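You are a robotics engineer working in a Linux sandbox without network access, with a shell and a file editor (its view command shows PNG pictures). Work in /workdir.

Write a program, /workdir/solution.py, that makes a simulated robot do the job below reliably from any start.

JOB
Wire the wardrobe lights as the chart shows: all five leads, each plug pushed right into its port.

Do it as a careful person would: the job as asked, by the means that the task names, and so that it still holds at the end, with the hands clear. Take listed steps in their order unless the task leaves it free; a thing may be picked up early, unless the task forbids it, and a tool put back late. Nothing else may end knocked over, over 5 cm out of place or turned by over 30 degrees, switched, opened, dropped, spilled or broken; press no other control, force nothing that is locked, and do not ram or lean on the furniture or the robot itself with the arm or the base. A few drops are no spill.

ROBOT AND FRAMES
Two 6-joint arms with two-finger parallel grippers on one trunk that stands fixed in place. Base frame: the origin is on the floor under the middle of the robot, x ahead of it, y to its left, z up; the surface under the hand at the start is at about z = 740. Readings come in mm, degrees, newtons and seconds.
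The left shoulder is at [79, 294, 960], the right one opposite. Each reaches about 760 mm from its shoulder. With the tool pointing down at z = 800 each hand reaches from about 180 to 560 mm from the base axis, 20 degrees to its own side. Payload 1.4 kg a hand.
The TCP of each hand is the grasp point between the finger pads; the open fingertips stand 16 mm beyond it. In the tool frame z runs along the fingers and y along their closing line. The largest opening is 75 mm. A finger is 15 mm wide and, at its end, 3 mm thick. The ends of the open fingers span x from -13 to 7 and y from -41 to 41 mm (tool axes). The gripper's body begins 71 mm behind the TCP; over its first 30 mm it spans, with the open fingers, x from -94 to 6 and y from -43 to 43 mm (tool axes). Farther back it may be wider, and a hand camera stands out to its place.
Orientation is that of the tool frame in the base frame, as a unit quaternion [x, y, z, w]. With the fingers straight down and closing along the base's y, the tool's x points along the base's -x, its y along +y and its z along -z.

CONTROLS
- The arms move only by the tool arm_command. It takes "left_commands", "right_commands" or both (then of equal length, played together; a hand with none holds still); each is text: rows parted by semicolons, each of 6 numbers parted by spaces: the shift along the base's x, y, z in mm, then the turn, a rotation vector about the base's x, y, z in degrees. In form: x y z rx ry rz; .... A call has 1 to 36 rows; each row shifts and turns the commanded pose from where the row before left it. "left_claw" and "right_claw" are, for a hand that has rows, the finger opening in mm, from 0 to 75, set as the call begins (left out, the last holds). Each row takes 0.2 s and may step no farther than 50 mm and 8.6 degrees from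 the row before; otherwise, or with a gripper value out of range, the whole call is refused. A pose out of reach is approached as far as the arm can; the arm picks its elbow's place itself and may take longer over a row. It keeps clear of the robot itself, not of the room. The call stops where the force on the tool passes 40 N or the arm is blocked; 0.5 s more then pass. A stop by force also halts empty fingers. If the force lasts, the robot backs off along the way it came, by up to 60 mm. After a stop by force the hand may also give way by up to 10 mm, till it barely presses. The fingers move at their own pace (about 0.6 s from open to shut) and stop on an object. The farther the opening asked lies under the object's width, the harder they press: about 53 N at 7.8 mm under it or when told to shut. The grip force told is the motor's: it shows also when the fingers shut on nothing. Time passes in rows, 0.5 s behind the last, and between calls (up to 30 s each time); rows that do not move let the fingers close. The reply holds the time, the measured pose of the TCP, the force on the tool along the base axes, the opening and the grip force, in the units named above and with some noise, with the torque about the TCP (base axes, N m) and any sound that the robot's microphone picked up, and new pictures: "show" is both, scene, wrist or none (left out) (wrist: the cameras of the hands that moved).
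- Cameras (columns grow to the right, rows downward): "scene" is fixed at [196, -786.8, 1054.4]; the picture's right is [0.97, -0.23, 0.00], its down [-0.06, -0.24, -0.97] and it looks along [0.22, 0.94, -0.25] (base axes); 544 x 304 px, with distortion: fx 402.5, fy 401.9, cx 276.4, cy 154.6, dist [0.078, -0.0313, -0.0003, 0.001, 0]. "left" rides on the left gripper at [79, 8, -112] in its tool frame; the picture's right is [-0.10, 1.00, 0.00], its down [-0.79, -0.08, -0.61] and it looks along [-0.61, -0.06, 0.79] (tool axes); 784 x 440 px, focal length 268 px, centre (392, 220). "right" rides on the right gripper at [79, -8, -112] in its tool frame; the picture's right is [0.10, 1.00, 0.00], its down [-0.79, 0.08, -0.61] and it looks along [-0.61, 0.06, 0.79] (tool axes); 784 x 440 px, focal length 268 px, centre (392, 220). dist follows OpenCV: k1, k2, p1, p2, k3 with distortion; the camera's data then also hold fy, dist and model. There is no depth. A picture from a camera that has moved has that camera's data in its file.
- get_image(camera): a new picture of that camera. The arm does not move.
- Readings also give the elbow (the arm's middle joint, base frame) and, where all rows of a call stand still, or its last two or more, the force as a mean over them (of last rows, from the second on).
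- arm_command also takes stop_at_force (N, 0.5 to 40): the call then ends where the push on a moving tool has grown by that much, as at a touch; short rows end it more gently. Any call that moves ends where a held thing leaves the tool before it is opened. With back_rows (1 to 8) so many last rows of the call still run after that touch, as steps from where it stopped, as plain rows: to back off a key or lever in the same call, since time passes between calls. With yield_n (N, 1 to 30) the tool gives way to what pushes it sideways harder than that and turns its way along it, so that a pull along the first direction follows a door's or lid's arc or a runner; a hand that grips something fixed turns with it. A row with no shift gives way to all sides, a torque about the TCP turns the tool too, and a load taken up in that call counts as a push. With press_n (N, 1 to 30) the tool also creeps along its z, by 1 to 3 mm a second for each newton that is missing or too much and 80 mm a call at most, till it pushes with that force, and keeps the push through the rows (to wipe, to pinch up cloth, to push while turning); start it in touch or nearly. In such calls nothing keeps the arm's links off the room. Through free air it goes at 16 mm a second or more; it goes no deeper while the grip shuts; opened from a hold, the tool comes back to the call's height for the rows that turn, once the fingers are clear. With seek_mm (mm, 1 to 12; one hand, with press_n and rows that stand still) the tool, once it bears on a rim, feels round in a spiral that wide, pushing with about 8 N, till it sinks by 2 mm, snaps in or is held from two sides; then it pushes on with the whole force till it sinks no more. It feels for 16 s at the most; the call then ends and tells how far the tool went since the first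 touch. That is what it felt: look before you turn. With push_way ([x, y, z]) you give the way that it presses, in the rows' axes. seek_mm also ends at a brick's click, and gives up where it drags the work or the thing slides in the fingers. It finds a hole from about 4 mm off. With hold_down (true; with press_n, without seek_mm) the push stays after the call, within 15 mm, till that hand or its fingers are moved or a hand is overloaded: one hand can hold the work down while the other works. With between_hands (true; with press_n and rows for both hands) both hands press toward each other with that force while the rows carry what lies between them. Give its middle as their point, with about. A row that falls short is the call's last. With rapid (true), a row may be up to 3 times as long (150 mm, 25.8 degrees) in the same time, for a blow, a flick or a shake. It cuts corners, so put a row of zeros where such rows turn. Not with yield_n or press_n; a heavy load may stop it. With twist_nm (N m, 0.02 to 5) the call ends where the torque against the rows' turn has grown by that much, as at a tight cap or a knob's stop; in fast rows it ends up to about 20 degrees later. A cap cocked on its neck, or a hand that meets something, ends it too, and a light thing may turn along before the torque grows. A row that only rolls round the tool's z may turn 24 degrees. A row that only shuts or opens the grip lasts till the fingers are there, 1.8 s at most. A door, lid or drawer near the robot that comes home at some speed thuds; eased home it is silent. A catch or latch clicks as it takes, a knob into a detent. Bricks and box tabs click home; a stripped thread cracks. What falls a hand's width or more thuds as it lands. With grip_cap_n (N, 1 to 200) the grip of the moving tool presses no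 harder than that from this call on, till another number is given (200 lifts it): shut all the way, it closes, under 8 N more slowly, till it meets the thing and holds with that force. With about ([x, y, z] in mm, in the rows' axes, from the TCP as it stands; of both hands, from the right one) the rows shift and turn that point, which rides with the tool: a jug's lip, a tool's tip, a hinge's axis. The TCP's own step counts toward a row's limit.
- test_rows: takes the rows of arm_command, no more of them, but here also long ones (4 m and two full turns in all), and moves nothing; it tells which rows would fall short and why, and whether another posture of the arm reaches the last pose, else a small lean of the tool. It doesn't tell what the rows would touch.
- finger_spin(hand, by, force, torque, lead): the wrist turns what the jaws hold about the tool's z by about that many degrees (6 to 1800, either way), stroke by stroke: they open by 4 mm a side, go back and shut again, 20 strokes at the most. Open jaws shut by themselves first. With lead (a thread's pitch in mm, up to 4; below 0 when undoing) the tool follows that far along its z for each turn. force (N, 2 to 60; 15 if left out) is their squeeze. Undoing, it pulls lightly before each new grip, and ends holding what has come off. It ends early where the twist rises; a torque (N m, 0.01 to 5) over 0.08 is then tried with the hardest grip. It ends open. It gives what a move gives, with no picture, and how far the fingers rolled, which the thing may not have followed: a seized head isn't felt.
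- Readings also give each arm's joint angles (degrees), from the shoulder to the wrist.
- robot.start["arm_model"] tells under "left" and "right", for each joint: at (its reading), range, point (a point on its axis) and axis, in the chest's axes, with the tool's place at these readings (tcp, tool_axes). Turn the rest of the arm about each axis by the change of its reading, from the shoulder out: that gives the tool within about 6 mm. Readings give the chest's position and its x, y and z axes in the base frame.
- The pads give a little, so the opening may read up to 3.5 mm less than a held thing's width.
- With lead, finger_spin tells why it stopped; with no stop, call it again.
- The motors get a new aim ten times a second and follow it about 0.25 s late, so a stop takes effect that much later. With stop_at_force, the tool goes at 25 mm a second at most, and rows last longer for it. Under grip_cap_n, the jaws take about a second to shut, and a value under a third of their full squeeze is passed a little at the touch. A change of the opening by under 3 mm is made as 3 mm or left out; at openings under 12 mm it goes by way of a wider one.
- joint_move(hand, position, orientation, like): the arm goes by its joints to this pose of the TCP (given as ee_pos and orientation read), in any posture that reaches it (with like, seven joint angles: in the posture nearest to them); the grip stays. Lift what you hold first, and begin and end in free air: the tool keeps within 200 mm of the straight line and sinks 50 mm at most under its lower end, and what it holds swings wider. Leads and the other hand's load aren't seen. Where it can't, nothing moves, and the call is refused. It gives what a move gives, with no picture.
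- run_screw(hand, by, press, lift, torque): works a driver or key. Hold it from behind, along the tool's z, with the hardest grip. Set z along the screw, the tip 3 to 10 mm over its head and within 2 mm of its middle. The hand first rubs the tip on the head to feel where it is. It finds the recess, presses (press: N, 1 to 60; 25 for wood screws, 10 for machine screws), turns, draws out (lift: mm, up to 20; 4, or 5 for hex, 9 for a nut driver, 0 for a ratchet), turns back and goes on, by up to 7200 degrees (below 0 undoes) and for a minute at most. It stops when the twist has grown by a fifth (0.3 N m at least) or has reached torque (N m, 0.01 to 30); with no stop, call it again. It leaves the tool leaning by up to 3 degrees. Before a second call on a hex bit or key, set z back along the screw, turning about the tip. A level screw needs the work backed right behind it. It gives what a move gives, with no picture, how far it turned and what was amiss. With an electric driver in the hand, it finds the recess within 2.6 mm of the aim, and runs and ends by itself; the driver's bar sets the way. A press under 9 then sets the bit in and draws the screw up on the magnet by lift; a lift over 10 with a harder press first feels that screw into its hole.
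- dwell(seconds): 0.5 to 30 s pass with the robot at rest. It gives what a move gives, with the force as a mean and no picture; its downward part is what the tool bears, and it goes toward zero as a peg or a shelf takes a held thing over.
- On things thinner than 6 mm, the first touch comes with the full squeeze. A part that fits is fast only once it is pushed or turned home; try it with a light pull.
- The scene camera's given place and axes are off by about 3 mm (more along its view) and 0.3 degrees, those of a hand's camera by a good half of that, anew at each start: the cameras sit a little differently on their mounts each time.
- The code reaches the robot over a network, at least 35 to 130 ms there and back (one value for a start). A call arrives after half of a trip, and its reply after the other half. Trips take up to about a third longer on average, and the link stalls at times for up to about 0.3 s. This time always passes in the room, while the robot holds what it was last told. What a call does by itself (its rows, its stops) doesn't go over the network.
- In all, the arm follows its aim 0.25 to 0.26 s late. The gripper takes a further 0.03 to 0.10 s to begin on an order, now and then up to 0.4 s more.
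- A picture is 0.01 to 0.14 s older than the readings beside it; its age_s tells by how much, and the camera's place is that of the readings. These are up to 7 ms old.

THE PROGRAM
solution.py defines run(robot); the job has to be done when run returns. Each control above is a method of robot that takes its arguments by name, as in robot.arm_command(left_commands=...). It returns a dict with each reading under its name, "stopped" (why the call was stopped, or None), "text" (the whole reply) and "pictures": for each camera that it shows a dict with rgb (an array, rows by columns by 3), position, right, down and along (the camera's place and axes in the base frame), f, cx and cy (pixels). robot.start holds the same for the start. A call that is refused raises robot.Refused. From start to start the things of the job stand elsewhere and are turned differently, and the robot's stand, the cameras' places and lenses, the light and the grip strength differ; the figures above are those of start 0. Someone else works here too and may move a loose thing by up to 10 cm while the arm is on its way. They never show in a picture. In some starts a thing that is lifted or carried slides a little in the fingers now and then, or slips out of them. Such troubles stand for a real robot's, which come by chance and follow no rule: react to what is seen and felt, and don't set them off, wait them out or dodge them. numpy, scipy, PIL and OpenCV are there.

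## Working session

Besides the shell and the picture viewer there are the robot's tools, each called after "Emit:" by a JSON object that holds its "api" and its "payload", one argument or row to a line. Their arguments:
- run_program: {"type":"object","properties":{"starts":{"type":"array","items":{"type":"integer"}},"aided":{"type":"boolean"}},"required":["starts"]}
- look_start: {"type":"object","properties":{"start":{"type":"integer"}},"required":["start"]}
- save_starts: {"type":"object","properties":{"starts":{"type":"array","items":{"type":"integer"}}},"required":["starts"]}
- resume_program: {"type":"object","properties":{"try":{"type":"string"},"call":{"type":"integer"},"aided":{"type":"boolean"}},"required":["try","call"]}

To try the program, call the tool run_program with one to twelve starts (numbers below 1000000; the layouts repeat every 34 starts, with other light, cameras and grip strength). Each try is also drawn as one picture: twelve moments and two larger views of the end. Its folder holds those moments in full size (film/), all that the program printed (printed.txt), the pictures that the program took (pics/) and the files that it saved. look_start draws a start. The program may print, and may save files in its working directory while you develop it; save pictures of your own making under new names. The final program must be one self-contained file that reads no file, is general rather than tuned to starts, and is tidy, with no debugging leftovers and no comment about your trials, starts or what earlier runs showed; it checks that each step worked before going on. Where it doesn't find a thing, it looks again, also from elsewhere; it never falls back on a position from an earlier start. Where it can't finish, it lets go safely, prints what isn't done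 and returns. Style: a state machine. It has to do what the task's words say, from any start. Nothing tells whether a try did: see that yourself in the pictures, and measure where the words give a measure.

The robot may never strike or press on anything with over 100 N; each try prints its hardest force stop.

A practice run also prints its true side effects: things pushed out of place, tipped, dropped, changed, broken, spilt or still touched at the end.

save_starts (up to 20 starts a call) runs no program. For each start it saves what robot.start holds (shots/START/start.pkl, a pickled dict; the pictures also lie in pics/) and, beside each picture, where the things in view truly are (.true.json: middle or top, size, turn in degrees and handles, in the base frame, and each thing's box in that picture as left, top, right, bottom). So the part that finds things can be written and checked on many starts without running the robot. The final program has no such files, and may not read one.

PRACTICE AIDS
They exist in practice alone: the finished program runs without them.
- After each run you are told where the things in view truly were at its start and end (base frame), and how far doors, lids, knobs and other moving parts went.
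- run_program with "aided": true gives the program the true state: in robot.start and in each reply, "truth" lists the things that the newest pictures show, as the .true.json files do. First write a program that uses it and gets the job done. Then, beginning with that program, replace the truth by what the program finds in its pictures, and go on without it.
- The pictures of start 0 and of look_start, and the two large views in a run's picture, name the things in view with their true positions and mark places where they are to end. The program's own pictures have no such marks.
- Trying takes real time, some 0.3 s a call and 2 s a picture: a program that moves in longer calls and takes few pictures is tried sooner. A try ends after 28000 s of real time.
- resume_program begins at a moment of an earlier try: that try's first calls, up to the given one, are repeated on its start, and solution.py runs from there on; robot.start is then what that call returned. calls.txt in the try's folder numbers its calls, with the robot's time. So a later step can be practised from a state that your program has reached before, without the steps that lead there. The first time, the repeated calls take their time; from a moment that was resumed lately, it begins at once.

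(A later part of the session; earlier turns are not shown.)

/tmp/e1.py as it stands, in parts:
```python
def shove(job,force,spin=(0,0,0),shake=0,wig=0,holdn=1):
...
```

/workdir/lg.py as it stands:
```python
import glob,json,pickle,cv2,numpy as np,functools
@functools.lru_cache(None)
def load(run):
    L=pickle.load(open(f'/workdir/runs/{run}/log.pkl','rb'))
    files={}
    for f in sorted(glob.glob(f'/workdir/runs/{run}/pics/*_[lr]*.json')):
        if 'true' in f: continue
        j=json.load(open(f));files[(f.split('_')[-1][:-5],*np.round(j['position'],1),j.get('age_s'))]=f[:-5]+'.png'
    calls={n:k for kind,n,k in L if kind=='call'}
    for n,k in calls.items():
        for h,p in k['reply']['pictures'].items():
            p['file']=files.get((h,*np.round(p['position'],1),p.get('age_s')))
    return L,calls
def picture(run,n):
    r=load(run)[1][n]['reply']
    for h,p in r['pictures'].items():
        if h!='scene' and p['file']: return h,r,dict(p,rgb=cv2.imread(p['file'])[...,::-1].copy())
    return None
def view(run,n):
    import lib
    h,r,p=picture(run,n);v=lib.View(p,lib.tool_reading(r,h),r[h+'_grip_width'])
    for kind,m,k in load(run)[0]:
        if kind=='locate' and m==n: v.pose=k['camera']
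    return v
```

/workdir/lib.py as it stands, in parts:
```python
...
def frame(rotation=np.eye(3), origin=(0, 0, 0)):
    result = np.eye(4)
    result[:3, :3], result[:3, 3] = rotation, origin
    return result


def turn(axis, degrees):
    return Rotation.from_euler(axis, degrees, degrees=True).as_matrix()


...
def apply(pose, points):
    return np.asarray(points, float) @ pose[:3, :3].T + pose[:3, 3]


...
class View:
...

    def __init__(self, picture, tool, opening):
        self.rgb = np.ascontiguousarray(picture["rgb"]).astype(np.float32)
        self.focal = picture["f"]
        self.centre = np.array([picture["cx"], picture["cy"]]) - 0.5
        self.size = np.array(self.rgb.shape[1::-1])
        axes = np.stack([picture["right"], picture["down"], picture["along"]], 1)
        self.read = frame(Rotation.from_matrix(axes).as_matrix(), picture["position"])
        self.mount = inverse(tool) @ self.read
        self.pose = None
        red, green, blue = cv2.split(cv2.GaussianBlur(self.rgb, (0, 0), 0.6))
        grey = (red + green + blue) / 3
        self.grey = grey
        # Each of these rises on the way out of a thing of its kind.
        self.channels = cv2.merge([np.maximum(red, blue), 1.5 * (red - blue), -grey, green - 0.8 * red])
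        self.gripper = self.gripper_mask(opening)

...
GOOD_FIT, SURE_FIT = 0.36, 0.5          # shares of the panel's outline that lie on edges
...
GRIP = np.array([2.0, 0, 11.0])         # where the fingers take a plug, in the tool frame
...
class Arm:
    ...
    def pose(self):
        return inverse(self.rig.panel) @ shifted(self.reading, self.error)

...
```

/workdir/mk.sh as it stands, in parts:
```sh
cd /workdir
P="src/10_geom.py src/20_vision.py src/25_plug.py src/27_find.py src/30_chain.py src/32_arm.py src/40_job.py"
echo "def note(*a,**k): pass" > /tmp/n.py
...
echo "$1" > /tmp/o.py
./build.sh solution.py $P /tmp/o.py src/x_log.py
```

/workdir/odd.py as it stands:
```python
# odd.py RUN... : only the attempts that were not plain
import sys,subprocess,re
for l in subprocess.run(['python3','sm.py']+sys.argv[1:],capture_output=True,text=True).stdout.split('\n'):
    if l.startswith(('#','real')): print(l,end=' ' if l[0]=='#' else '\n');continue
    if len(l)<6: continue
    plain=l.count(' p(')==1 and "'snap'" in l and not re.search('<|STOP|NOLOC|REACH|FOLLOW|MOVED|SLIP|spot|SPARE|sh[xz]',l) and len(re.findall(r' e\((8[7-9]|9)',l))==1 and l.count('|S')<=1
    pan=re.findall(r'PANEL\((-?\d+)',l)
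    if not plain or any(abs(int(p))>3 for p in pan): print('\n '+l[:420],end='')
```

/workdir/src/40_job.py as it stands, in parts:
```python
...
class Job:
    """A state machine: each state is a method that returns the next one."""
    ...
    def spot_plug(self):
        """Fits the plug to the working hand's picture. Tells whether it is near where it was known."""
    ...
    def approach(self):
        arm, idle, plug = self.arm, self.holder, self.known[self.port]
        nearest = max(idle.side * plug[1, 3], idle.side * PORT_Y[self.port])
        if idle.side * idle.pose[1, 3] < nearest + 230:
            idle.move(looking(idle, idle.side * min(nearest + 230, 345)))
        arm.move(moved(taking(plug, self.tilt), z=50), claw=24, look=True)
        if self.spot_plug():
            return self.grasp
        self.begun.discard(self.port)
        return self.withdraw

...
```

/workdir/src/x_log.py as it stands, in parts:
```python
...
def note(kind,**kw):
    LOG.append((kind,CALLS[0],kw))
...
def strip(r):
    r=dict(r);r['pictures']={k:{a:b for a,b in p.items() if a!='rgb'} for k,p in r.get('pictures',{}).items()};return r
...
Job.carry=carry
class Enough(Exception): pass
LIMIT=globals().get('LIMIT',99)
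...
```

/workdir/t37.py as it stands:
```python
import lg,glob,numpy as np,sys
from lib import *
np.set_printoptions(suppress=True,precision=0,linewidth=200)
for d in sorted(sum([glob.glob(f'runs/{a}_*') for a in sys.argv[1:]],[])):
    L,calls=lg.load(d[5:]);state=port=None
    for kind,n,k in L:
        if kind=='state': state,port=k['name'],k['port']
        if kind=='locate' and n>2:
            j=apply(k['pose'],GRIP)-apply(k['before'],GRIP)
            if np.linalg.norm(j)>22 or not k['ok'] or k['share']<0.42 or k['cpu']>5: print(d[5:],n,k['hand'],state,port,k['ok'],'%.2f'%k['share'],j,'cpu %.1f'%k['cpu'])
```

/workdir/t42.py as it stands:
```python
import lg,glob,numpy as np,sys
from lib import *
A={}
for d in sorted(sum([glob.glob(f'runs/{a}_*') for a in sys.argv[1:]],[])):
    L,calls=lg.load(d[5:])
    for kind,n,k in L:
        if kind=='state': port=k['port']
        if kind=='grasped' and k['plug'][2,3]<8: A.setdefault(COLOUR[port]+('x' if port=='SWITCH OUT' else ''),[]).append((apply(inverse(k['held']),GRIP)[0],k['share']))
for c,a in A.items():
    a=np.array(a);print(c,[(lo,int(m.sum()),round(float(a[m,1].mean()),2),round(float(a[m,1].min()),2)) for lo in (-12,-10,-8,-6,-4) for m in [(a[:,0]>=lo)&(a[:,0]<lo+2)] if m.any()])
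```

Emit:
{"api": "run_program", "payload": {
  "starts": [23808,24863,25913,26972,28032,29087,30153,31190],
  "aided": true
}}

```text
start 23808: the program ran to its end; ended at 710 s after 211 calls; force stops 0; side effects: none; picture: runs/025_start23808/film.png
truly, at the start (base frame, mm): red light lead middle [391.0, 220.0, 758.0]; red barrel plug middle [469.0, 260.0, 760.0], turned -90.0 degrees; red barrel plug middle [469.0, 180.0, 760.0], turned -90.0 degrees; black light lead middle [392.0, 100.0, 758.0]; black barrel plug middle [469.0, 140.0, 760.0], turned -90.0 degrees; black barrel plug middle [470.0, 60.0, 760.0], turned -90.0 degrees; white light lead middle [365.0, -46.0, 757.0]; white barrel plug middle [470.0, 17.0, 760.0], turned -90.0 degrees; white barrel plug middle [470.0, -107.0, 760.0], turned -90.0 degrees; white light lead middle [365.0, -216.0, 757.0]; white barrel plug middle [471.0, -153.0, 760.0], turned -90.0 degrees; white barrel plug middle [471.0, -277.0, 760.0], turned -90.0 degrees; white light lead middle [366.0, -386.0, 757.0]; white barrel plug middle [472.0, -323.0, 760.0], turned -90.0 degrees; white barrel plug middle [472.0, -447.0, 760.0], turned -90.0 degrees; wardrobe light panel middle [440.0, -105.0, 763.0], turned -90.0 degrees
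truly, at the end (base frame, mm): red light lead middle [438.0, 165.0, 764.0]; red barrel plug middle [514.0, 215.0, 773.0], turned -89.0 degrees; red barrel plug middle [514.0, 115.0, 773.0], turned -90.0 degrees; black light lead middle [439.0, 24.0, 764.0]; black barrel plug middle [515.0, 75.0, 773.0], turned -89.0 degrees; black barrel plug middle [515.0, -25.0, 773.0], turned -90.0 degrees; white light lead middle [415.0, -156.0, 763.0]; white barrel plug middle [515.0, -65.0, 773.0], turned -89.0 degrees; white barrel plug middle [516.0, -245.0, 773.0], turned -90.0 degrees; white light lead middle [423.0, -220.0, 763.0]; white barrel plug middle [515.0, -105.0, 773.0], turned -89.0 degrees; white barrel plug middle [517.0, -340.0, 773.0], turned -90.0 degrees; white light lead middle [439.0, -290.0, 767.0]; white barrel plug middle [516.0, -145.0, 773.0], turned -89.0 degrees; white barrel plug middle [517.0, -434.0, 773.0], turned -91.0 degrees; wardrobe light panel middle [440.0, -105.0, 763.0], turned -90.0 degrees
All five leads are plugged in.

start 24863: the program ran to its end; ended at 697 s after 210 calls; force stops 0; side effects: none; picture: runs/025_start24863/film.png
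truly, at the start (base frame, mm): red light lead middle [333.0, 204.0, 758.0]; red barrel plug middle [410.0, 244.0, 760.0], turned -90.0 degrees; red barrel plug middle [410.0, 164.0, 760.0], turned -90.0 degrees; black light lead middle [333.0, 84.0, 758.0]; black barrel plug middle [410.0, 124.0, 760.0], turned -90.0 degrees; black barrel plug middle [410.0, 44.0, 760.0], turned -90.0 degrees; white light lead middle [305.0, -61.0, 757.0]; white barrel plug middle [411.0, 1.0, 760.0], turned -90.0 degrees; white barrel plug middle [411.0, -123.0, 760.0], turned -90.0 degrees; white light lead middle [306.0, -231.0, 757.0]; white barrel plug middle [411.0, -169.0, 760.0], turned -90.0 degrees; white barrel plug middle [411.0, -293.0, 760.0], turned -90.0 degrees; white light lead middle [306.0, -401.0, 757.0]; white barrel plug middle [412.0, -339.0, 760.0], turned -90.0 degrees; white barrel plug middle [412.0, -463.0, 760.0], turned -90.0 degrees; wardrobe light panel middle [381.0, -121.0, 763.0], turned -90.0 degrees
truly, at the end (base frame, mm): red light lead middle [379.0, 149.0, 764.0]; red barrel plug middle [455.0, 199.0, 773.0], turned -89.0 degrees; red barrel plug middle [455.0, 100.0, 773.0], turned -90.0 degrees; black light lead middle [379.0, 9.0, 764.0]; black barrel plug middle [455.0, 59.0, 773.0], turned -89.0 degrees; black barrel plug middle [456.0, -40.0, 773.0], turned -90.0 degrees; white light lead middle [355.0, -172.0, 763.0]; white barrel plug middle [456.0, -81.0, 773.0], turned -89.0 degrees; white barrel plug middle [456.0, -260.0, 773.0], turned -90.0 degrees; white light lead middle [364.0, -236.0, 762.0]; white barrel plug middle [456.0, -121.0, 773.0], turned -89.0 degrees; white barrel plug middle [457.0, -356.0, 773.0],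 turned -90.0 degrees; white light lead middle [379.0, -305.0, 767.0]; white barrel plug middle [456.0, -161.0, 773.0], turned -89.0 degrees; white barrel plug middle [457.0, -450.0, 773.0], turned -91.0 degrees; wardrobe light panel middle [381.0, -121.0, 763.0], turned -90.0 degrees
All five leads are plugged in.

start 25913: the program ran to its end; ended at 732 s after 207 calls; force stops 0; side effects: none; picture: runs/025_start25913/film.png
truly, at the start (base frame, mm): red light lead middle [289.0, 188.0, 758.0]; red barrel plug middle [364.0, 230.0, 760.0], turned -88.0 degrees; red barrel plug middle [367.0, 150.0, 760.0], turned -88.0 degrees; black light lead middle [293.0, 68.0, 758.0]; black barrel plug middle [369.0, 110.0, 760.0], turned -88.0 degrees; black barrel plug middle [372.0, 30.0, 760.0], turned -88.0 degrees; white light lead middle [270.0, -78.0, 757.0]; white barrel plug middle [373.0, -13.0, 760.0], turned -88.0 degrees; white barrel plug middle [377.0, -137.0, 760.0], turned -88.0 degrees; white light lead middle [276.0, -248.0, 757.0]; white barrel plug middle [379.0, -183.0, 760.0], turned -88.0 degrees; white barrel plug middle [383.0, -307.0, 760.0], turned -88.0 degrees; white light lead middle [282.0, -418.0, 757.0]; white barrel plug middle [385.0, -353.0, 760.0], turned -88.0 degrees; white barrel plug middle [389.0, -476.0, 760.0], turned -88.0 degrees; wardrobe light panel middle [347.0, -136.0, 763.0], turned -88.0 degrees
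truly, at the end (base frame, mm): red light lead middle [337.0, 134.0, 764.0]; red barrel plug middle [411.0, 187.0, 773.0], turned -87.0 degrees; red barrel plug middle [415.0, 87.0, 773.0], turned -88.0 degrees; black light lead middle [342.0, -6.0, 764.0]; black barrel plug middle [416.0, 47.0, 773.0], turned -88.0 degrees; black barrel plug middle [420.0, -53.0, 773.0], turned -88.0 degrees; white light lead middle [323.0, -187.0, 763.0]; white barrel plug middle [421.0, -93.0, 773.0], turned -87.0 degrees; white barrel plug middle [427.0, -273.0, 773.0], turned -88.0 degrees; white light lead middle [334.0, -251.0, 763.0]; white barrel plug middle [422.0, -133.0, 773.0], turned -87.0 degrees; white barrel plug middle [431.0, -368.0, 773.0], turned -88.0 degrees; white light lead middle [352.0, -320.0, 767.0]; white barrel plug middle [424.0, -173.0, 773.0], turned -87.0 degrees; white barrel plug middle [434.0, -463.0, 773.0], turned -89.0 degrees; wardrobe light panel middle [347.0, -136.0, 763.0], turned -88.0 degrees
All five leads are plugged in.

start 26972: the program ran to its end; ended at 693 s after 207 calls; force stops 0; side effects: none; picture: runs/025_start26972/film.png
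truly, at the start (base frame, mm): red light lead middle [316.0, 339.0, 758.0]; red barrel plug middle [395.0, 375.0, 760.0], turned -93.0 degrees; red barrel plug middle [391.0, 295.0, 760.0], turned -93.0 degrees; black light lead middle [310.0, 219.0, 758.0]; black barrel plug middle [389.0, 255.0, 760.0], turned -93.0 degrees; black barrel plug middle [385.0, 175.0, 760.0], turned -93.0 degrees; white light lead middle [274.0, 75.0, 757.0]; white barrel plug middle [383.0, 132.0, 760.0], turned -93.0 degrees; white barrel plug middle [377.0, 8.0, 760.0], turned -93.0 degrees; white light lead middle [266.0, -94.0, 757.0]; white barrel plug middle [374.0, -38.0, 760.0], turned -93.0 degrees; white barrel plug middle [368.0, -162.0, 760.0], turned -93.0 degrees; white light lead middle [257.0, -264.0, 757.0]; white barrel plug middle [366.0, -208.0, 760.0], turned -93.0 degrees; white barrel plug middle [359.0, -331.0, 760.0], turned -93.0 degrees; wardrobe light panel middle [346.0, 12.0, 763.0], turned -93.0 degrees
truly, at the end (base frame, mm): red light lead middle [360.0, 282.0, 765.0]; red barrel plug middle [438.0, 327.0, 773.0], turned -93.0 degrees; red barrel plug middle [433.0, 228.0, 773.0], turned -93.0 degrees; black light lead middle [353.0, 141.0, 765.0]; black barrel plug middle [431.0, 188.0, 773.0], turned -93.0 degrees; black barrel plug middle [426.0, 88.0, 773.0], turned -93.0 degrees; white light lead middle [319.0, -38.0, 763.0]; white barrel plug middle [424.0, 48.0, 773.0], turned -92.0 degrees; white barrel plug middle [415.0, -132.0, 773.0], turned -93.0 degrees; white light lead middle [324.0, -102.0, 763.0]; white barrel plug middle [422.0, 8.0, 773.0], turned -92.0 degrees; white barrel plug middle [410.0, -227.0, 773.0], turned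 -93.0 degrees; white light lead middle [335.0, -172.0, 767.0]; white barrel plug middle [420.0, -32.0, 773.0], turned -92.0 degrees; white barrel plug middle [405.0, -321.0, 773.0], turned -95.0 degrees; wardrobe light panel middle [347.0, 12.0, 763.0], turned -93.0 degrees
All five leads are plugged in.

start 28032: the program ran to its end; ended at 712 s after 214 calls; force stops 0; side effects: none; picture: runs/025_start28032/film.png
truly, at the start (base frame, mm): red light lead middle [381.0, 290.0, 758.0]; red barrel plug middle [458.0, 331.0, 760.0], turned -90.0 degrees; red barrel plug middle [459.0, 251.0, 760.0], turned -90.0 degrees; black light lead middle [382.0, 170.0, 758.0]; black barrel plug middle [459.0, 211.0, 760.0], turned -90.0 degrees; black barrel plug middle [460.0, 131.0, 760.0], turned -90.0 degrees; white light lead middle [355.0, 25.0, 757.0]; white barrel plug middle [460.0, 88.0, 760.0], turned -90.0 degrees; white barrel plug middle [461.0, -36.0, 760.0], turned -90.0 degrees; white light lead middle [356.0, -145.0, 757.0]; white barrel plug middle [461.0, -82.0, 760.0], turned -90.0 degrees; white barrel plug middle [461.0, -206.0, 760.0], turned -90.0 degrees; white light lead middle [357.0, -315.0, 757.0]; white barrel plug middle [462.0, -252.0, 760.0], turned -90.0 degrees; white barrel plug middle [462.0, -376.0, 760.0], turned -90.0 degrees; wardrobe light panel middle [430.0, -35.0, 763.0], turned -90.0 degrees
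truly, at the end (base frame, mm): red light lead middle [428.0, 236.0, 764.0]; red barrel plug middle [504.0, 286.0, 773.0], turned -89.0 degrees; red barrel plug middle [504.0, 186.0, 773.0], turned -90.0 degrees; black light lead middle [429.0, 95.0, 764.0]; black barrel plug middle [505.0, 146.0, 773.0], turned -89.0 degrees; black barrel plug middle [505.0, 46.0, 773.0], turned -90.0 degrees; white light lead middle [405.0, -86.0, 763.0]; white barrel plug middle [505.0, 6.0, 773.0], turned -89.0 degrees; white barrel plug middle [506.0, -174.0, 773.0], turned -90.0 degrees; white light lead middle [414.0, -151.0, 762.0]; white barrel plug middle [506.0, -34.0, 773.0], turned -89.0 degrees; white barrel plug middle [507.0, -269.0, 773.0], turned -89.0 degrees; white light lead middle [429.0, -219.0, 766.0]; white barrel plug middle [506.0, -75.0, 773.0], turned -88.0 degrees; white barrel plug middle [507.0, -364.0, 773.0], turned -91.0 degrees; wardrobe light panel middle [431.0, -35.0, 763.0], turned -90.0 degrees
All five leads are plugged in.

start 29087: the program ran to its end; ended at 731 s after 209 calls; force stops 0; side effects: none; picture: runs/025_start29087/film.png
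truly, at the start (base frame, mm): red light lead middle [348.0, 384.0, 758.0]; red barrel plug middle [425.0, 425.0, 760.0], turned -90.0 degrees; red barrel plug middle [426.0, 345.0, 760.0], turned -89.0 degrees; black light lead middle [349.0, 264.0, 758.0]; black barrel plug middle [426.0, 305.0, 760.0], turned -90.0 degrees; black barrel plug middle [427.0, 225.0, 760.0], turned -89.0 degrees; white light lead middle [322.0, 119.0, 757.0]; white barrel plug middle [427.0, 182.0, 760.0], turned -90.0 degrees; white barrel plug middle [428.0, 58.0, 760.0], turned -90.0 degrees; white light lead middle [324.0, -51.0, 757.0]; white barrel plug middle [429.0, 12.0, 760.0], turned -90.0 degrees; white barrel plug middle [430.0, -112.0, 760.0], turned -90.0 degrees; white light lead middle [325.0, -221.0, 757.0]; white barrel plug middle [430.0, -158.0, 760.0], turned -90.0 degrees; white barrel plug middle [431.0, -282.0, 760.0], turned -90.0 degrees; wardrobe light panel middle [398.0, 59.0, 763.0], turned -90.0 degrees
truly, at the end (base frame, mm): red light lead middle [396.0, 330.0, 763.0]; red barrel plug middle [471.0, 380.0, 773.0], turned -89.0 degrees; red barrel plug middle [472.0, 280.0, 773.0], turned -90.0 degrees; black light lead middle [397.0, 189.0, 764.0]; black barrel plug middle [472.0, 240.0, 773.0], turned -89.0 degrees; black barrel plug middle [473.0, 140.0, 773.0], turned -90.0 degrees; white light lead middle [373.0, 8.0, 763.0]; white barrel plug middle [473.0, 100.0, 773.0], turned -89.0 degrees; white barrel plug middle [475.0, -80.0, 773.0], turned -90.0 degrees; white light lead middle [382.0, -56.0, 763.0]; white barrel plug middle [474.0, 60.0, 773.0], turned -89.0 degrees; white barrel plug middle [476.0, -175.0, 773.0], turned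 -89.0 degrees; white light lead middle [398.0, -126.0, 767.0]; white barrel plug middle [474.0, 20.0, 773.0], turned -88.0 degrees; white barrel plug middle [476.0, -270.0, 773.0], turned -91.0 degrees; wardrobe light panel middle [398.0, 59.0, 763.0], turned -90.0 degrees
All five leads are plugged in.

start 30153: the program ran to its end; ended at 717 s after 213 calls; force stops 0; side effects: none; picture: runs/025_start30153/film.png
truly, at the start (base frame, mm): red light lead middle [416.0, 336.0, 758.0]; red barrel plug middle [494.0, 374.0, 760.0], turned -91.0 degrees; red barrel plug middle [492.0, 294.0, 760.0], turned -91.0 degrees; black light lead middle [413.0, 216.0, 758.0]; black barrel plug middle [491.0, 254.0, 760.0], turned -91.0 degrees; black barrel plug middle [489.0, 174.0, 760.0], turned -91.0 degrees; white light lead middle [381.0, 72.0, 757.0]; white barrel plug middle [488.0, 131.0, 760.0], turned -91.0 degrees; white barrel plug middle [485.0, 7.0, 760.0], turned -91.0 degrees; white light lead middle [377.0, -98.0, 757.0]; white barrel plug middle [484.0, -39.0, 760.0], turned -91.0 degrees; white barrel plug middle [481.0, -163.0, 760.0], turned -91.0 degrees; white light lead middle [373.0, -268.0, 757.0]; white barrel plug middle [480.0, -209.0, 760.0], turned -91.0 degrees; white barrel plug middle [477.0, -333.0, 760.0], turned -91.0 degrees; wardrobe light panel middle [455.0, 10.0, 763.0], turned -91.0 degrees
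truly, at the end (base frame, mm): red light lead middle [461.0, 280.0, 764.0]; red barrel plug middle [538.0, 328.0, 773.0], turned -91.0 degrees; red barrel plug middle [536.0, 228.0, 773.0], turned -92.0 degrees; black light lead middle [458.0, 140.0, 764.0]; black barrel plug middle [535.0, 188.0, 773.0], turned -91.0 degrees; black barrel plug middle [532.0, 88.0, 773.0], turned -92.0 degrees; white light lead middle [428.0, -40.0, 763.0]; white barrel plug middle [532.0, 48.0, 773.0], turned -91.0 degrees; white barrel plug middle [527.0, -132.0, 773.0], turned -92.0 degrees; white light lead middle [435.0, -104.0, 762.0]; white barrel plug middle [531.0, 8.0, 773.0], turned -91.0 degrees; white barrel plug middle [525.0, -227.0, 773.0], turned -92.0 degrees; white light lead middle [448.0, -175.0, 767.0]; white barrel plug middle [529.0, -32.0, 773.0], turned -90.0 degrees; white barrel plug middle [522.0, -321.0, 773.0], turned -93.0 degrees; wardrobe light panel middle [455.0, 10.0, 763.0], turned -91.0 degrees
All five leads are plugged in.

start 31190: the program ran to its end; ended at 701 s after 210 calls; force stops 0; side effects: none; picture: runs/025_start31190/film.png
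truly, at the start (base frame, mm): red light lead middle [340.0, 337.0, 758.0]; red barrel plug middle [417.0, 377.0, 760.0], turned -90.0 degrees; red barrel plug middle [417.0, 297.0, 760.0], turned -90.0 degrees; black light lead middle [340.0, 217.0, 758.0]; black barrel plug middle [417.0, 257.0, 760.0], turned -90.0 degrees; black barrel plug middle [417.0, 177.0, 760.0], turned -90.0 degrees; white light lead middle [311.0, 72.0, 757.0]; white barrel plug middle [417.0, 134.0, 760.0], turned -90.0 degrees; white barrel plug middle [417.0, 10.0, 760.0], turned -90.0 degrees; white light lead middle [311.0, -98.0, 757.0]; white barrel plug middle [417.0, -36.0, 760.0], turned -90.0 degrees; white barrel plug middle [416.0, -160.0, 760.0], turned -90.0 degrees; white light lead middle [311.0, -268.0, 757.0]; white barrel plug middle [416.0, -206.0, 760.0], turned -90.0 degrees; white barrel plug middle [416.0, -330.0, 760.0], turned -90.0 degrees; wardrobe light panel middle [386.0, 12.0, 763.0], turned -90.0 degrees
truly, at the end (base frame, mm): red light lead middle [386.0, 282.0, 765.0]; red barrel plug middle [462.0, 331.0, 773.0], turned -90.0 degrees; red barrel plug middle [462.0, 232.0, 773.0], turned -90.0 degrees; black light lead middle [386.0, 142.0, 764.0]; black barrel plug middle [462.0, 191.0, 773.0], turned -90.0 degrees; black barrel plug middle [462.0, 92.0, 773.0], turned -91.0 degrees; white light lead middle [361.0, -39.0, 763.0]; white barrel plug middle [462.0, 51.0, 773.0], turned -90.0 degrees; white barrel plug middle [461.0, -128.0, 773.0], turned -91.0 degrees; white light lead middle [369.0, -103.0, 763.0]; white barrel plug middle [462.0, 11.0, 773.0], turned -90.0 degrees; white barrel plug middle [461.0, -224.0, 773.0], turned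 -90.0 degrees; white light lead middle [384.0, -173.0, 767.0]; white barrel plug middle [462.0, -29.0, 773.0], turned -90.0 degrees; white barrel plug middle [461.0, -318.0, 773.0], turned -92.0 degrees; wardrobe light panel middle [386.0, 12.0, 763.0], turned -90.0 degrees
All five leads are plugged in.
```

```bash
cd /workdir && python3 odd.py $(ls runs | grep ^025_) | grep -v -E "^ [0-9]+ (SWITCH OUT|LIGHT 2): . g\([^)]*\)0\.[0-9]+ h-?[0-9]+( shz[-0-9.]+)? e\([^)]*\) e\([^)]*\) 'snap' p\([^)]*\) R\([^)]*\)0\.[0-9]+ B\([^)]*\)\([^)]*\) \|S( <FINISH@[0-9]+>real [0-9]+)?$" | cut -c1-300; echo; python3 t36.py 025; python3 t34.py 024 025 | sed -n 2,6p; python3 t42.py 024 025;  python3 t37.py 025 | grep -v True
```

```text
##### 025_start23808 
##### 025_start24863 
 148 LIGHT 3: r g(-8.2 -0.4 1.8)0.80 h-0 e(83.2 1.9 -0.2) e(94.4 -0.3 0.6) STOP@160push[row 9 (left hand): the arm was blo] 'snap' p(99.4 -0.8 0.1) R(100.2 0.1 0.2)0.92 B(-20 -90)(1 5 19) REACH@165withdraw |S
##### 025_start25913 
 24 SPLITTER IN: r g(-7.7 -1.0 -0.2)0.48 h0 NOLOC@31(0.35) e(84.6 -1.7 -1.0) e(92.5 0.2 0.1) 'snap' p(99.0 0.3 0.3) R(99.2 -0.0 -0.0)0.66 B(0 310)(5 0 17) |S
##### 025_start26972 
##### 025_start28032 
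 107 LIGHT 1: r g(-12.3 1.0 -1.6)0.48 h20 SLIP@113(-1.9 -0.1 3.0)0.33 e(82.1 -0.8 -1.7) e(94.7 -0.4 0.7) 'snap' p(100.2 -0.0 1.7) R(100.4 -0.2 -0.0)0.85 B(-40 10)(3 -0 15) |S
 191 LIGHT 2: r g(-6.7 1.0 -2.2)0.67 h-16 e(84.5 -1.0 0.9) e(90.4 -1.7 -2.1) shx0.0 e(83.6 -1.3 -0.2) e(93.9 0.3 0.3) 'snap' p(99.6 0.4 0.7) R(99.9 -0.2 0.2)0.90 B(-30 -80)(4 -0 14) |S <FINISH@214>real 1544
##### 025_start29087 
##### 025_start30153 
 66 DRIVER OUT: l g(-5.6 2.1 2.7)0.67 h0 e(84.4 -2.4 0.6) e(90.9 -0.1 0.5) shx0.0 e(83.3 1.6 -0.2) e(93.0 -0.0 0.0) 'snap' p(98.6 0.2 0.0) R(99.1 0.4 -0.0)0.76 B(-110 180)(4 1 13) |S
##### 025_start31190 
 189 LIGHT 2: r g(-7.1 0.5 0.3)0.83 h-14 e(86.4 1.4 2.6) e(83.3 -1.8 -0.7) e(93.5 0.4 0.2) 'snap' p(100.8 0.1 0.4) R(100.3 0.2 0.1)0.89 B(-30 -50)(5 2 15) |S <FINISH@210>real 1715

100 (array([ 0,  0,  0,  0,  0,  0,  0, 10, 17, 25, 20, 24,  4,  0,  0]), array([-2. , -1.8, -1.6, -1.4, -1.2, -1. , -0.8, -0.6, -0.4, -0.2, -0. ,  0.2,  0.4,  0.6,  0.8,  1. ]))
[-0.6 98.4 99.1] ('024_start20406', 'SPLITTER IN', 42)
[-0.5 98.3 99.6] ('024_start20406', 'SWITCH IN', 106)
[ -0.5 100.1 100. ] ('025_start30153', 'SPLITTER 3', 188)
[-0.4 99.8 98.8] ('025_start23808', 'SPLITTER 2', 147)
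white [(-12, 8, 0.73, 0.59), (-10, 24, 0.77, 0.5), (-8, 24, 0.81, 0.65), (-6, 3, 0.87, 0.86)]
black [(-10, 1, 0.57, 0.57), (-8, 7, 0.62, 0.41), (-6, 2, 0.61, 0.6)]
blackx [(-10, 5, 0.48, 0.38), (-8, 3, 0.62, 0.51), (-6, 2, 0.5, 0.31)]
red [(-10, 7, 0.66, 0.55), (-8, 11, 0.71, 0.61), (-6, 2, 0.7, 0.67)]
025_start25913 31 left brace SPLITTER IN False 0.35 [0. 0. 0.] cpu 7.8
```

```bash
cd /workdir && cat > t44.py <<'P'
import lg,glob,numpy as np,sys
from lib import *
np.set_printoptions(suppress=True,precision=2,linewidth=200)
A={}
for d in sorted(sum([glob.glob(f'runs/{a}_*') for a in sys.argv[1:]],[])):
    L,calls=lg.load(d[5:])
    for kind,n,k in L:
        if kind=='state': state=k['name']
        if kind=='locate': A.setdefault(state,[]).append((k['share'],np.linalg.norm(apply(k['pose'],GRIP)-apply(k['before'],GRIP))))
    lg.load.cache_clear()
for s,a in A.items():
    a=np.array(a);print(s,len(a),np.percentile(a[:,0],[0,1,5,50]),np.percentile(a[:,1],[50,95,99,100]).round())
P
python3 t44.py 019 020 021 024 025
```

```text
find_panel 44 [0.52 0.53 0.55 0.68] [ 64. 145. 148. 148.]
survey 498 [0.55 0.56 0.59 0.69] [  5.  19.  31. 142.]
approach 227 [0.52 0.54 0.56 0.63] [ 5. 13. 18. 30.]
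grasp 473 [0.43 0.47 0.5  0.59] [1. 2. 3. 3.]
carry 220 [0.47 0.49 0.5  0.61] [ 3.  9. 14. 14.]
brace 227 [0.34 0.38 0.45 0.56] [  6.  21.  40. 141.]
enter 486 [0.42 0.44 0.45 0.56] [2. 5. 6. 7.]
push 279 [0.44 0.45 0.46 0.56] [2. 3. 5. 7.]
release 227 [0.44 0.46 0.48 0.58] [2. 3. 4. 4.]
```

```bash
cd /workdir && cp -r src src_025 && python3 - <<'P'
def sub(p,a,b):
    s=open(p).read();assert s.count(a)==1,(p,a,s.count(a));open(p,'w').write(s.replace(a,b))
sub('src/40_job.py','''        if self.spot_plug():
            return self.grasp
''','''        # If the panel fits poorly from here, it may have been moved: then it is surveyed again first.
        if self.spot_plug() and (arm.share > SURE_FIT or self.attempts[self.port] > 2):
            return self.grasp
''')
sub('src/x_log.py','''class Enough''','''_approach=Job.approach
def approach(s):
    # a test of the recovery: as if the panel had been moved
    if RNG[0] is None: RNG[0]=np.random.default_rng(int(abs(s.arm.pose[0,3])*1e6))
    if RNG[0].random()<globals().get('SHOVE',0) and s.attempts[s.port]<2:
        a=RNG[0].random()*6.283;r=30+70*RNG[0].random()
        s.rig.panel=s.rig.panel@frame(turn('z',RNG[0].normal()*3),(0.6*r*np.cos(a),r*np.sin(a),0));note('shoved',x=0.6*r*np.cos(a),y=r*np.sin(a))
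    return _approach(s)
Job.approach=approach
class Enough''')
P
sh mk.sh "LIMIT=11;MAXCALLS=600;DROP=0.2;SHOVE=0.35" && python3 -c "import solution"
```

```text
(no output)
```

Emit:
{"api": "run_program", "payload": {
  "starts": [32301,33366,34425,35489],
  "aided": true
}}

```text
start 32301: the program ran to its end; ended at 776 s after 228 calls; force stops 0; side effects: none; picture: runs/026_start32301/film.png
truly, at the start (base frame, mm): red light lead middle [390.0, 314.0, 758.0]; red barrel plug middle [467.0, 355.0, 760.0], turned -89.0 degrees; red barrel plug middle [468.0, 275.0, 760.0], turned -89.0 degrees; black light lead middle [391.0, 194.0, 758.0]; black barrel plug middle [468.0, 235.0, 760.0], turned -89.0 degrees; black barrel plug middle [469.0, 155.0, 760.0], turned -89.0 degrees; white light lead middle [365.0, 48.0, 757.0]; white barrel plug middle [470.0, 112.0, 760.0], turned -89.0 degrees; white barrel plug middle [471.0, -12.0, 760.0], turned -89.0 degrees; white light lead middle [367.0, -122.0, 757.0]; white barrel plug middle [472.0, -58.0, 760.0], turned -89.0 degrees; white barrel plug middle [473.0, -182.0, 760.0], turned -89.0 degrees; white light lead middle [369.0, -292.0, 757.0]; white barrel plug middle [473.0, -228.0, 760.0], turned -89.0 degrees; white barrel plug middle [475.0, -352.0, 760.0], turned -89.0 degrees; wardrobe light panel middle [441.0, -11.0, 763.0], turned -89.0 degrees
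truly, at the end (base frame, mm): red light lead middle [437.0, 260.0, 765.0]; red barrel plug middle [513.0, 310.0, 773.0], turned -89.0 degrees; red barrel plug middle [514.0, 210.0, 773.0], turned -90.0 degrees; black light lead middle [439.0, 119.0, 765.0]; black barrel plug middle [514.0, 170.0, 773.0], turned -89.0 degrees; black barrel plug middle [515.0, 70.0, 773.0], turned -90.0 degrees; white light lead middle [416.0, -62.0, 763.0]; white barrel plug middle [515.0, 30.0, 773.0], turned -89.0 degrees; white barrel plug middle [518.0, -150.0, 773.0], turned -90.0 degrees; white light lead middle [425.0, -125.0, 762.0]; white barrel plug middle [516.0, -10.0, 773.0], turned -89.0 degrees; white barrel plug middle [519.0, -245.0, 773.0], turned -89.0 degrees; white light lead middle [441.0, -195.0, 767.0]; white barrel plug middle [517.0, -50.0, 773.0], turned -89.0 degrees; white barrel plug middle [520.0, -340.0, 773.0], turned -90.0 degrees; wardrobe light panel middle [441.0, -11.0, 763.0], turned -89.0 degrees
All five leads are plugged in.

start 33366: the program ran to its end; ended at 977 s after 297 calls; force stops 0; side effects: none; picture: runs/026_start33366/film.png
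truly, at the start (base frame, mm): red light lead middle [340.0, 337.0, 758.0]; red barrel plug middle [417.0, 377.0, 760.0], turned -90.0 degrees; red barrel plug middle [417.0, 297.0, 760.0], turned -90.0 degrees; black light lead middle [340.0, 217.0, 758.0]; black barrel plug middle [417.0, 257.0, 760.0], turned -90.0 degrees; black barrel plug middle [417.0, 177.0, 760.0], turned -90.0 degrees; white light lead middle [311.0, 72.0, 757.0]; white barrel plug middle [417.0, 134.0, 760.0], turned -90.0 degrees; white barrel plug middle [417.0, 10.0, 760.0], turned -90.0 degrees; white light lead middle [311.0, -98.0, 757.0]; white barrel plug middle [417.0, -36.0, 760.0], turned -90.0 degrees; white barrel plug middle [416.0, -160.0, 760.0], turned -90.0 degrees; white light lead middle [311.0, -268.0, 757.0]; white barrel plug middle [416.0, -206.0, 760.0], turned -90.0 degrees; white barrel plug middle [416.0, -330.0, 760.0], turned -90.0 degrees; wardrobe light panel middle [386.0, 12.0, 763.0], turned -90.0 degrees
truly, at the end (base frame, mm): red light lead middle [387.0, 282.0, 764.0]; red barrel plug middle [463.0, 331.0, 773.0], turned -90.0 degrees; red barrel plug middle [463.0, 232.0, 773.0], turned -91.0 degrees; black light lead middle [386.0, 141.0, 765.0]; black barrel plug middle [463.0, 191.0, 773.0], turned -90.0 degrees; black barrel plug middle [462.0, 91.0, 773.0], turned -90.0 degrees; white light lead middle [361.0, -40.0, 763.0]; white barrel plug middle [462.0, 51.0, 773.0], turned -90.0 degrees; white barrel plug middle [462.0, -129.0, 773.0], turned -90.0 degrees; white light lead middle [370.0, -98.0, 763.0]; white barrel plug middle [462.0, 11.0, 773.0], turned -90.0 degrees; white barrel plug middle [461.0, -223.0, 772.0], turned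 -92.0 degrees; white light lead middle [384.0, -173.0, 767.0]; white barrel plug middle [462.0, -29.0, 773.0], turned -90.0 degrees; white barrel plug middle [461.0, -318.0, 773.0], turned -91.0 degrees; wardrobe light panel middle [387.0, 12.0, 763.0], turned -90.0 degrees
All five leads are plugged in.

start 34425: the program ran to its end; ended at 876 s after 269 calls; force stops 0; side effects: none; picture: runs/026_start34425/film.png
truly, at the start (base frame, mm): red light lead middle [348.0, 384.0, 758.0]; red barrel plug middle [425.0, 425.0, 760.0], turned -90.0 degrees; red barrel plug middle [426.0, 345.0, 760.0], turned -89.0 degrees; black light lead middle [349.0, 264.0, 758.0]; black barrel plug middle [426.0, 305.0, 760.0], turned -90.0 degrees; black barrel plug middle [427.0, 225.0, 760.0], turned -89.0 degrees; white light lead middle [322.0, 119.0, 757.0]; white barrel plug middle [427.0, 182.0, 760.0], turned -90.0 degrees; white barrel plug middle [428.0, 58.0, 760.0], turned -90.0 degrees; white light lead middle [324.0, -51.0, 757.0]; white barrel plug middle [429.0, 12.0, 760.0], turned -90.0 degrees; white barrel plug middle [430.0, -112.0, 760.0], turned -90.0 degrees; white light lead middle [325.0, -221.0, 757.0]; white barrel plug middle [430.0, -158.0, 760.0], turned -90.0 degrees; white barrel plug middle [431.0, -282.0, 760.0], turned -90.0 degrees; wardrobe light panel middle [398.0, 59.0, 763.0], turned -90.0 degrees
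truly, at the end (base frame, mm): red light lead middle [395.0, 329.0, 764.0]; red barrel plug middle [471.0, 380.0, 772.0], turned -90.0 degrees; red barrel plug middle [472.0, 280.0, 773.0], turned -90.0 degrees; black light lead middle [396.0, 189.0, 764.0]; black barrel plug middle [472.0, 240.0, 773.0], turned -89.0 degrees; black barrel plug middle [473.0, 140.0, 773.0], turned -90.0 degrees; white light lead middle [373.0, 8.0, 763.0]; white barrel plug middle [473.0, 100.0, 773.0], turned -89.0 degrees; white barrel plug middle [475.0, -80.0, 773.0], turned -90.0 degrees; white light lead middle [382.0, -55.0, 763.0]; white barrel plug middle [473.0, 60.0, 773.0], turned -89.0 degrees; white barrel plug middle [475.0, -175.0, 773.0], turned -90.0 degrees; white light lead middle [397.0, -125.0, 767.0]; white barrel plug middle [474.0, 20.0, 773.0], turned -89.0 degrees; white barrel plug middle [476.0, -269.0, 773.0], turned -92.0 degrees; wardrobe light panel middle [398.0, 59.0, 763.0], turned -90.0 degrees
All five leads are plugged in.

start 35489: the program ran to its end; ended at 833 s after 248 calls; force stops 0; side effects: none; picture: runs/026_start35489/film.png
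truly, at the start (base frame, mm): red light lead middle [304.0, 333.0, 758.0]; red barrel plug middle [381.0, 372.0, 760.0], turned -90.0 degrees; red barrel plug middle [381.0, 292.0, 760.0], turned -90.0 degrees; black light lead middle [303.0, 213.0, 758.0]; black barrel plug middle [381.0, 252.0, 760.0], turned -90.0 degrees; black barrel plug middle [380.0, 172.0, 760.0], turned -90.0 degrees; white light lead middle [274.0, 68.0, 757.0]; white barrel plug middle [380.0, 129.0, 760.0], turned -90.0 degrees; white barrel plug middle [379.0, 5.0, 760.0], turned -90.0 degrees; white light lead middle [273.0, -102.0, 757.0]; white barrel plug middle [379.0, -41.0, 760.0], turned -90.0 degrees; white barrel plug middle [378.0, -165.0, 760.0], turned -90.0 degrees; white light lead middle [272.0, -272.0, 757.0]; white barrel plug middle [378.0, -211.0, 760.0], turned -90.0 degrees; white barrel plug middle [377.0, -335.0, 760.0], turned -90.0 degrees; wardrobe light panel middle [349.0, 7.0, 763.0], turned -90.0 degrees
truly, at the end (base frame, mm): red light lead middle [350.0, 278.0, 765.0]; red barrel plug middle [426.0, 327.0, 773.0], turned -90.0 degrees; red barrel plug middle [426.0, 227.0, 773.0], turned -91.0 degrees; black light lead middle [349.0, 137.0, 764.0]; black barrel plug middle [425.0, 187.0, 773.0], turned -90.0 degrees; black barrel plug middle [425.0, 87.0, 773.0], turned -91.0 degrees; white light lead middle [323.0, -41.0, 763.0]; white barrel plug middle [424.0, 47.0, 773.0], turned -90.0 degrees; white barrel plug middle [423.0, -133.0, 773.0], turned -91.0 degrees; white light lead middle [331.0, -109.0, 763.0]; white barrel plug middle [424.0, 7.0, 773.0], turned -89.0 degrees; white barrel plug middle [423.0, -228.0, 773.0], turned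 -91.0 degrees; white light lead middle [346.0, -177.0, 767.0]; white barrel plug middle [424.0, -33.0, 773.0], turned -90.0 degrees; white barrel plug middle [422.0, -323.0, 773.0], turned -92.0 degrees; wardrobe light panel middle [349.0, 7.0, 763.0], turned -90.0 degrees
All five leads are plugged in.
```

```bash
cd /workdir && cat > t45.py <<'P'
import lg,glob,numpy as np,sys
from lib import *
for d in sorted(sum([glob.glob(f'runs/{a}_*') for a in sys.argv[1:]],[])):
    L,calls=lg.load(d[5:]);out=[];watch=0
    for kind,n,k in L:
        if kind=='state':
            state,port=k['name'],k['port']
            if watch: out.append('>'+state);watch=0
        if kind=='shoved': out.append(f"\n  {n} {port} shove({k['x']:.0f},{k['y']:.0f})");watch=1
        if kind=='dropped': out.append(f"\n  {n} {port} drop");watch=1
        if kind=='locate':
            j=np.linalg.norm(apply(k['pose'],GRIP)-apply(k['before'],GRIP))
            if watch or j>25 or not k['ok']: out.append(f"{state[:3]}{k['hand'][0]}:{k['share']:.2f}/{j:.0f}")
    print(d[5:],' '.join(out))
P
python3 t45.py 026; python3 t36.py 026
```

```text
026_start32301 finl:0.76/39 finr:0.78/40 
  45 SWITCH OUT shove(27,5) appl:0.62/22 >grasp brar:0.59/28 
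  105 LIGHT 1 shove(5,84) appr:0.32/0 >withdraw surl:0.72/83 surr:0.74/83 
  131 SPLITTER 2 shove(-24,-27) appr:0.63/40 >grasp bral:0.60/27 
  158 LIGHT 3 drop >set_down 
  204 LIGHT 2 shove(-12,-87) appr:0.33/0 >withdraw surl:0.68/81 surr:0.66/84
026_start33366 finl:0.73/25 
  10 SPLITTER 1 drop >set_down 
  58 SWITCH OUT shove(18,-82) appl:0.49/61 >withdraw surr:0.50/64 
  69 SWITCH OUT drop >set_down 
  81 DRIVER OUT drop >set_down 
  148 SPLITTER 2 shove(23,-33) appr:0.63/45 >grasp bral:0.51/44 
  169 LIGHT 3 shove(-41,19) appr:0.63/42 >grasp bral:0.56/53 
  195 SPLITTER 3 drop >set_down
026_start34425 finl:0.74/60 finr:0.67/67 
  33 SPLITTER IN drop >set_down 
  88 DRIVER OUT drop >set_down 
  100 DRIVER OUT drop >set_down 
  112 SWITCH IN drop >set_down 
  202 SPLITTER 3 shove(51,-22) appr:0.48/59 >withdraw surl:0.68/45
026_start35489 finl:0.66/57 finr:0.57/57 
  31 SPLITTER IN drop >set_down 
  78 DRIVER OUT shove(-19,6) appl:0.69/30 >grasp 
  84 DRIVER OUT drop >set_down 
  130 LIGHT 1 shove(-12,90) appr:0.28/0 >withdraw surl:0.53/94 surr:0.59/90 
  141 LIGHT 1 drop >set_down 
  147 SPLITTER 2 shove(7,44) appr:0.56/40 >grasp bral:0.49/48 
  208 LIGHT 2 shove(32,-56) appr:0.62/56 >grasp bral:0.59/61
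```

```bash
cd /workdir && cat > src/00_head.py <<'P'
"""Wires the wardrobe lights as the chart shows.

For each of the ten plugs the hand cameras find the panel and the loose plugs. One hand takes the plug
and lines it up with its port; the other holds the panel down while it is pushed in till it snaps.
The arms are soft and their readings are off, so each hand's true pose is taken from its own pictures
of the panel, and forces are made by commanding the joints beyond where they stand.
"""
P
cat > mkfinal.py <<'P'
import re,ast,sys,collections
parts='10_geom 20_vision 25_plug 27_find 30_chain 32_arm 40_job'.split()
T=[re.sub(r'(?m)^ *note\(.*\n','',open(f'src/{p}.py').read()).strip('\n') for p in parts]
s=open('src/00_head.py').read()+'\n\n\n'.join(T)+'\n'
open(sys.argv[1],'w').write(s)
tree=ast.parse(s)
loads=collections.Counter(n.id for n in ast.walk(tree) if isinstance(n,ast.Name) and isinstance(n.ctx,ast.Load))
loads+=collections.Counter(n.attr for n in ast.walk(tree) if isinstance(n,ast.Attribute) and isinstance(n.ctx,ast.Load))
for n in ast.walk(tree):
    name=n.name if isinstance(n,(ast.FunctionDef,ast.ClassDef)) else n.id if isinstance(n,ast.Name) and isinstance(n.ctx,ast.Store) else n.attr if isinstance(n,ast.Attribute) and isinstance(n.ctx,ast.Store) else None
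    if name and not loads[name] and name not in('_','__init__'): print('unused',name,n.lineno)
    if isinstance(n,ast.FunctionDef):
        st={m.id for m in ast.walk(n) if isinstance(m,ast.Name) and isinstance(m.ctx,ast.Store)}|{a.arg for a in n.args.args}
        ld={m.id for m in ast.walk(n) if isinstance(m,ast.Name) and isinstance(m.ctx,ast.Load)}
        if st-ld-{'_','self'}: print('unused local',n.name,st-ld-{'_','self'})
top={n.name for n in tree.body if isinstance(n,(ast.FunctionDef,ast.ClassDef))}
for n in ast.walk(tree):
    if isinstance(n,ast.FunctionDef):
        sh=({m.id for m in ast.walk(n) if isinstance(m,ast.Name) and isinstance(m.ctx,ast.Store)}|{a.arg for a in n.args.args})&top
        if sh: print('shadows',n.name,sh)
print(len(s.split('\n')),'lines; longest',max(map(len,s.split('\n'))))
P
python3 mkfinal.py /tmp/final.py; grep -n -i -E "note|trial|start [0-9]|run [0-9]|debug|pickle|open\(" /tmp/final.py; awk 'length>108{print FILENAME": "FNR": "length}' /tmp/final.py
```

```text
shadows fit_outline {'moved'}
shadows locate_camera {'grid'}
shadows search_panel {'grid'}
shadows across {'moved'}
1269 lines; longest 117
250:        def across(trial):
251:            moved = view.pixels(apply(start @ nudge(freedom @ trial), points))
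962:        """Notes where the plugs of a colour are. If too many or too few lie loose, their ports tell why."""
/tmp/final.py: 357: 109
/tmp/final.py: 427: 110
/tmp/final.py: 909: 111
/tmp/final.py: 947: 112
/tmp/final.py: 1016: 113
/tmp/final.py: 1115: 114
/tmp/final.py: 1129: 109
/tmp/final.py: 1263: 117
```

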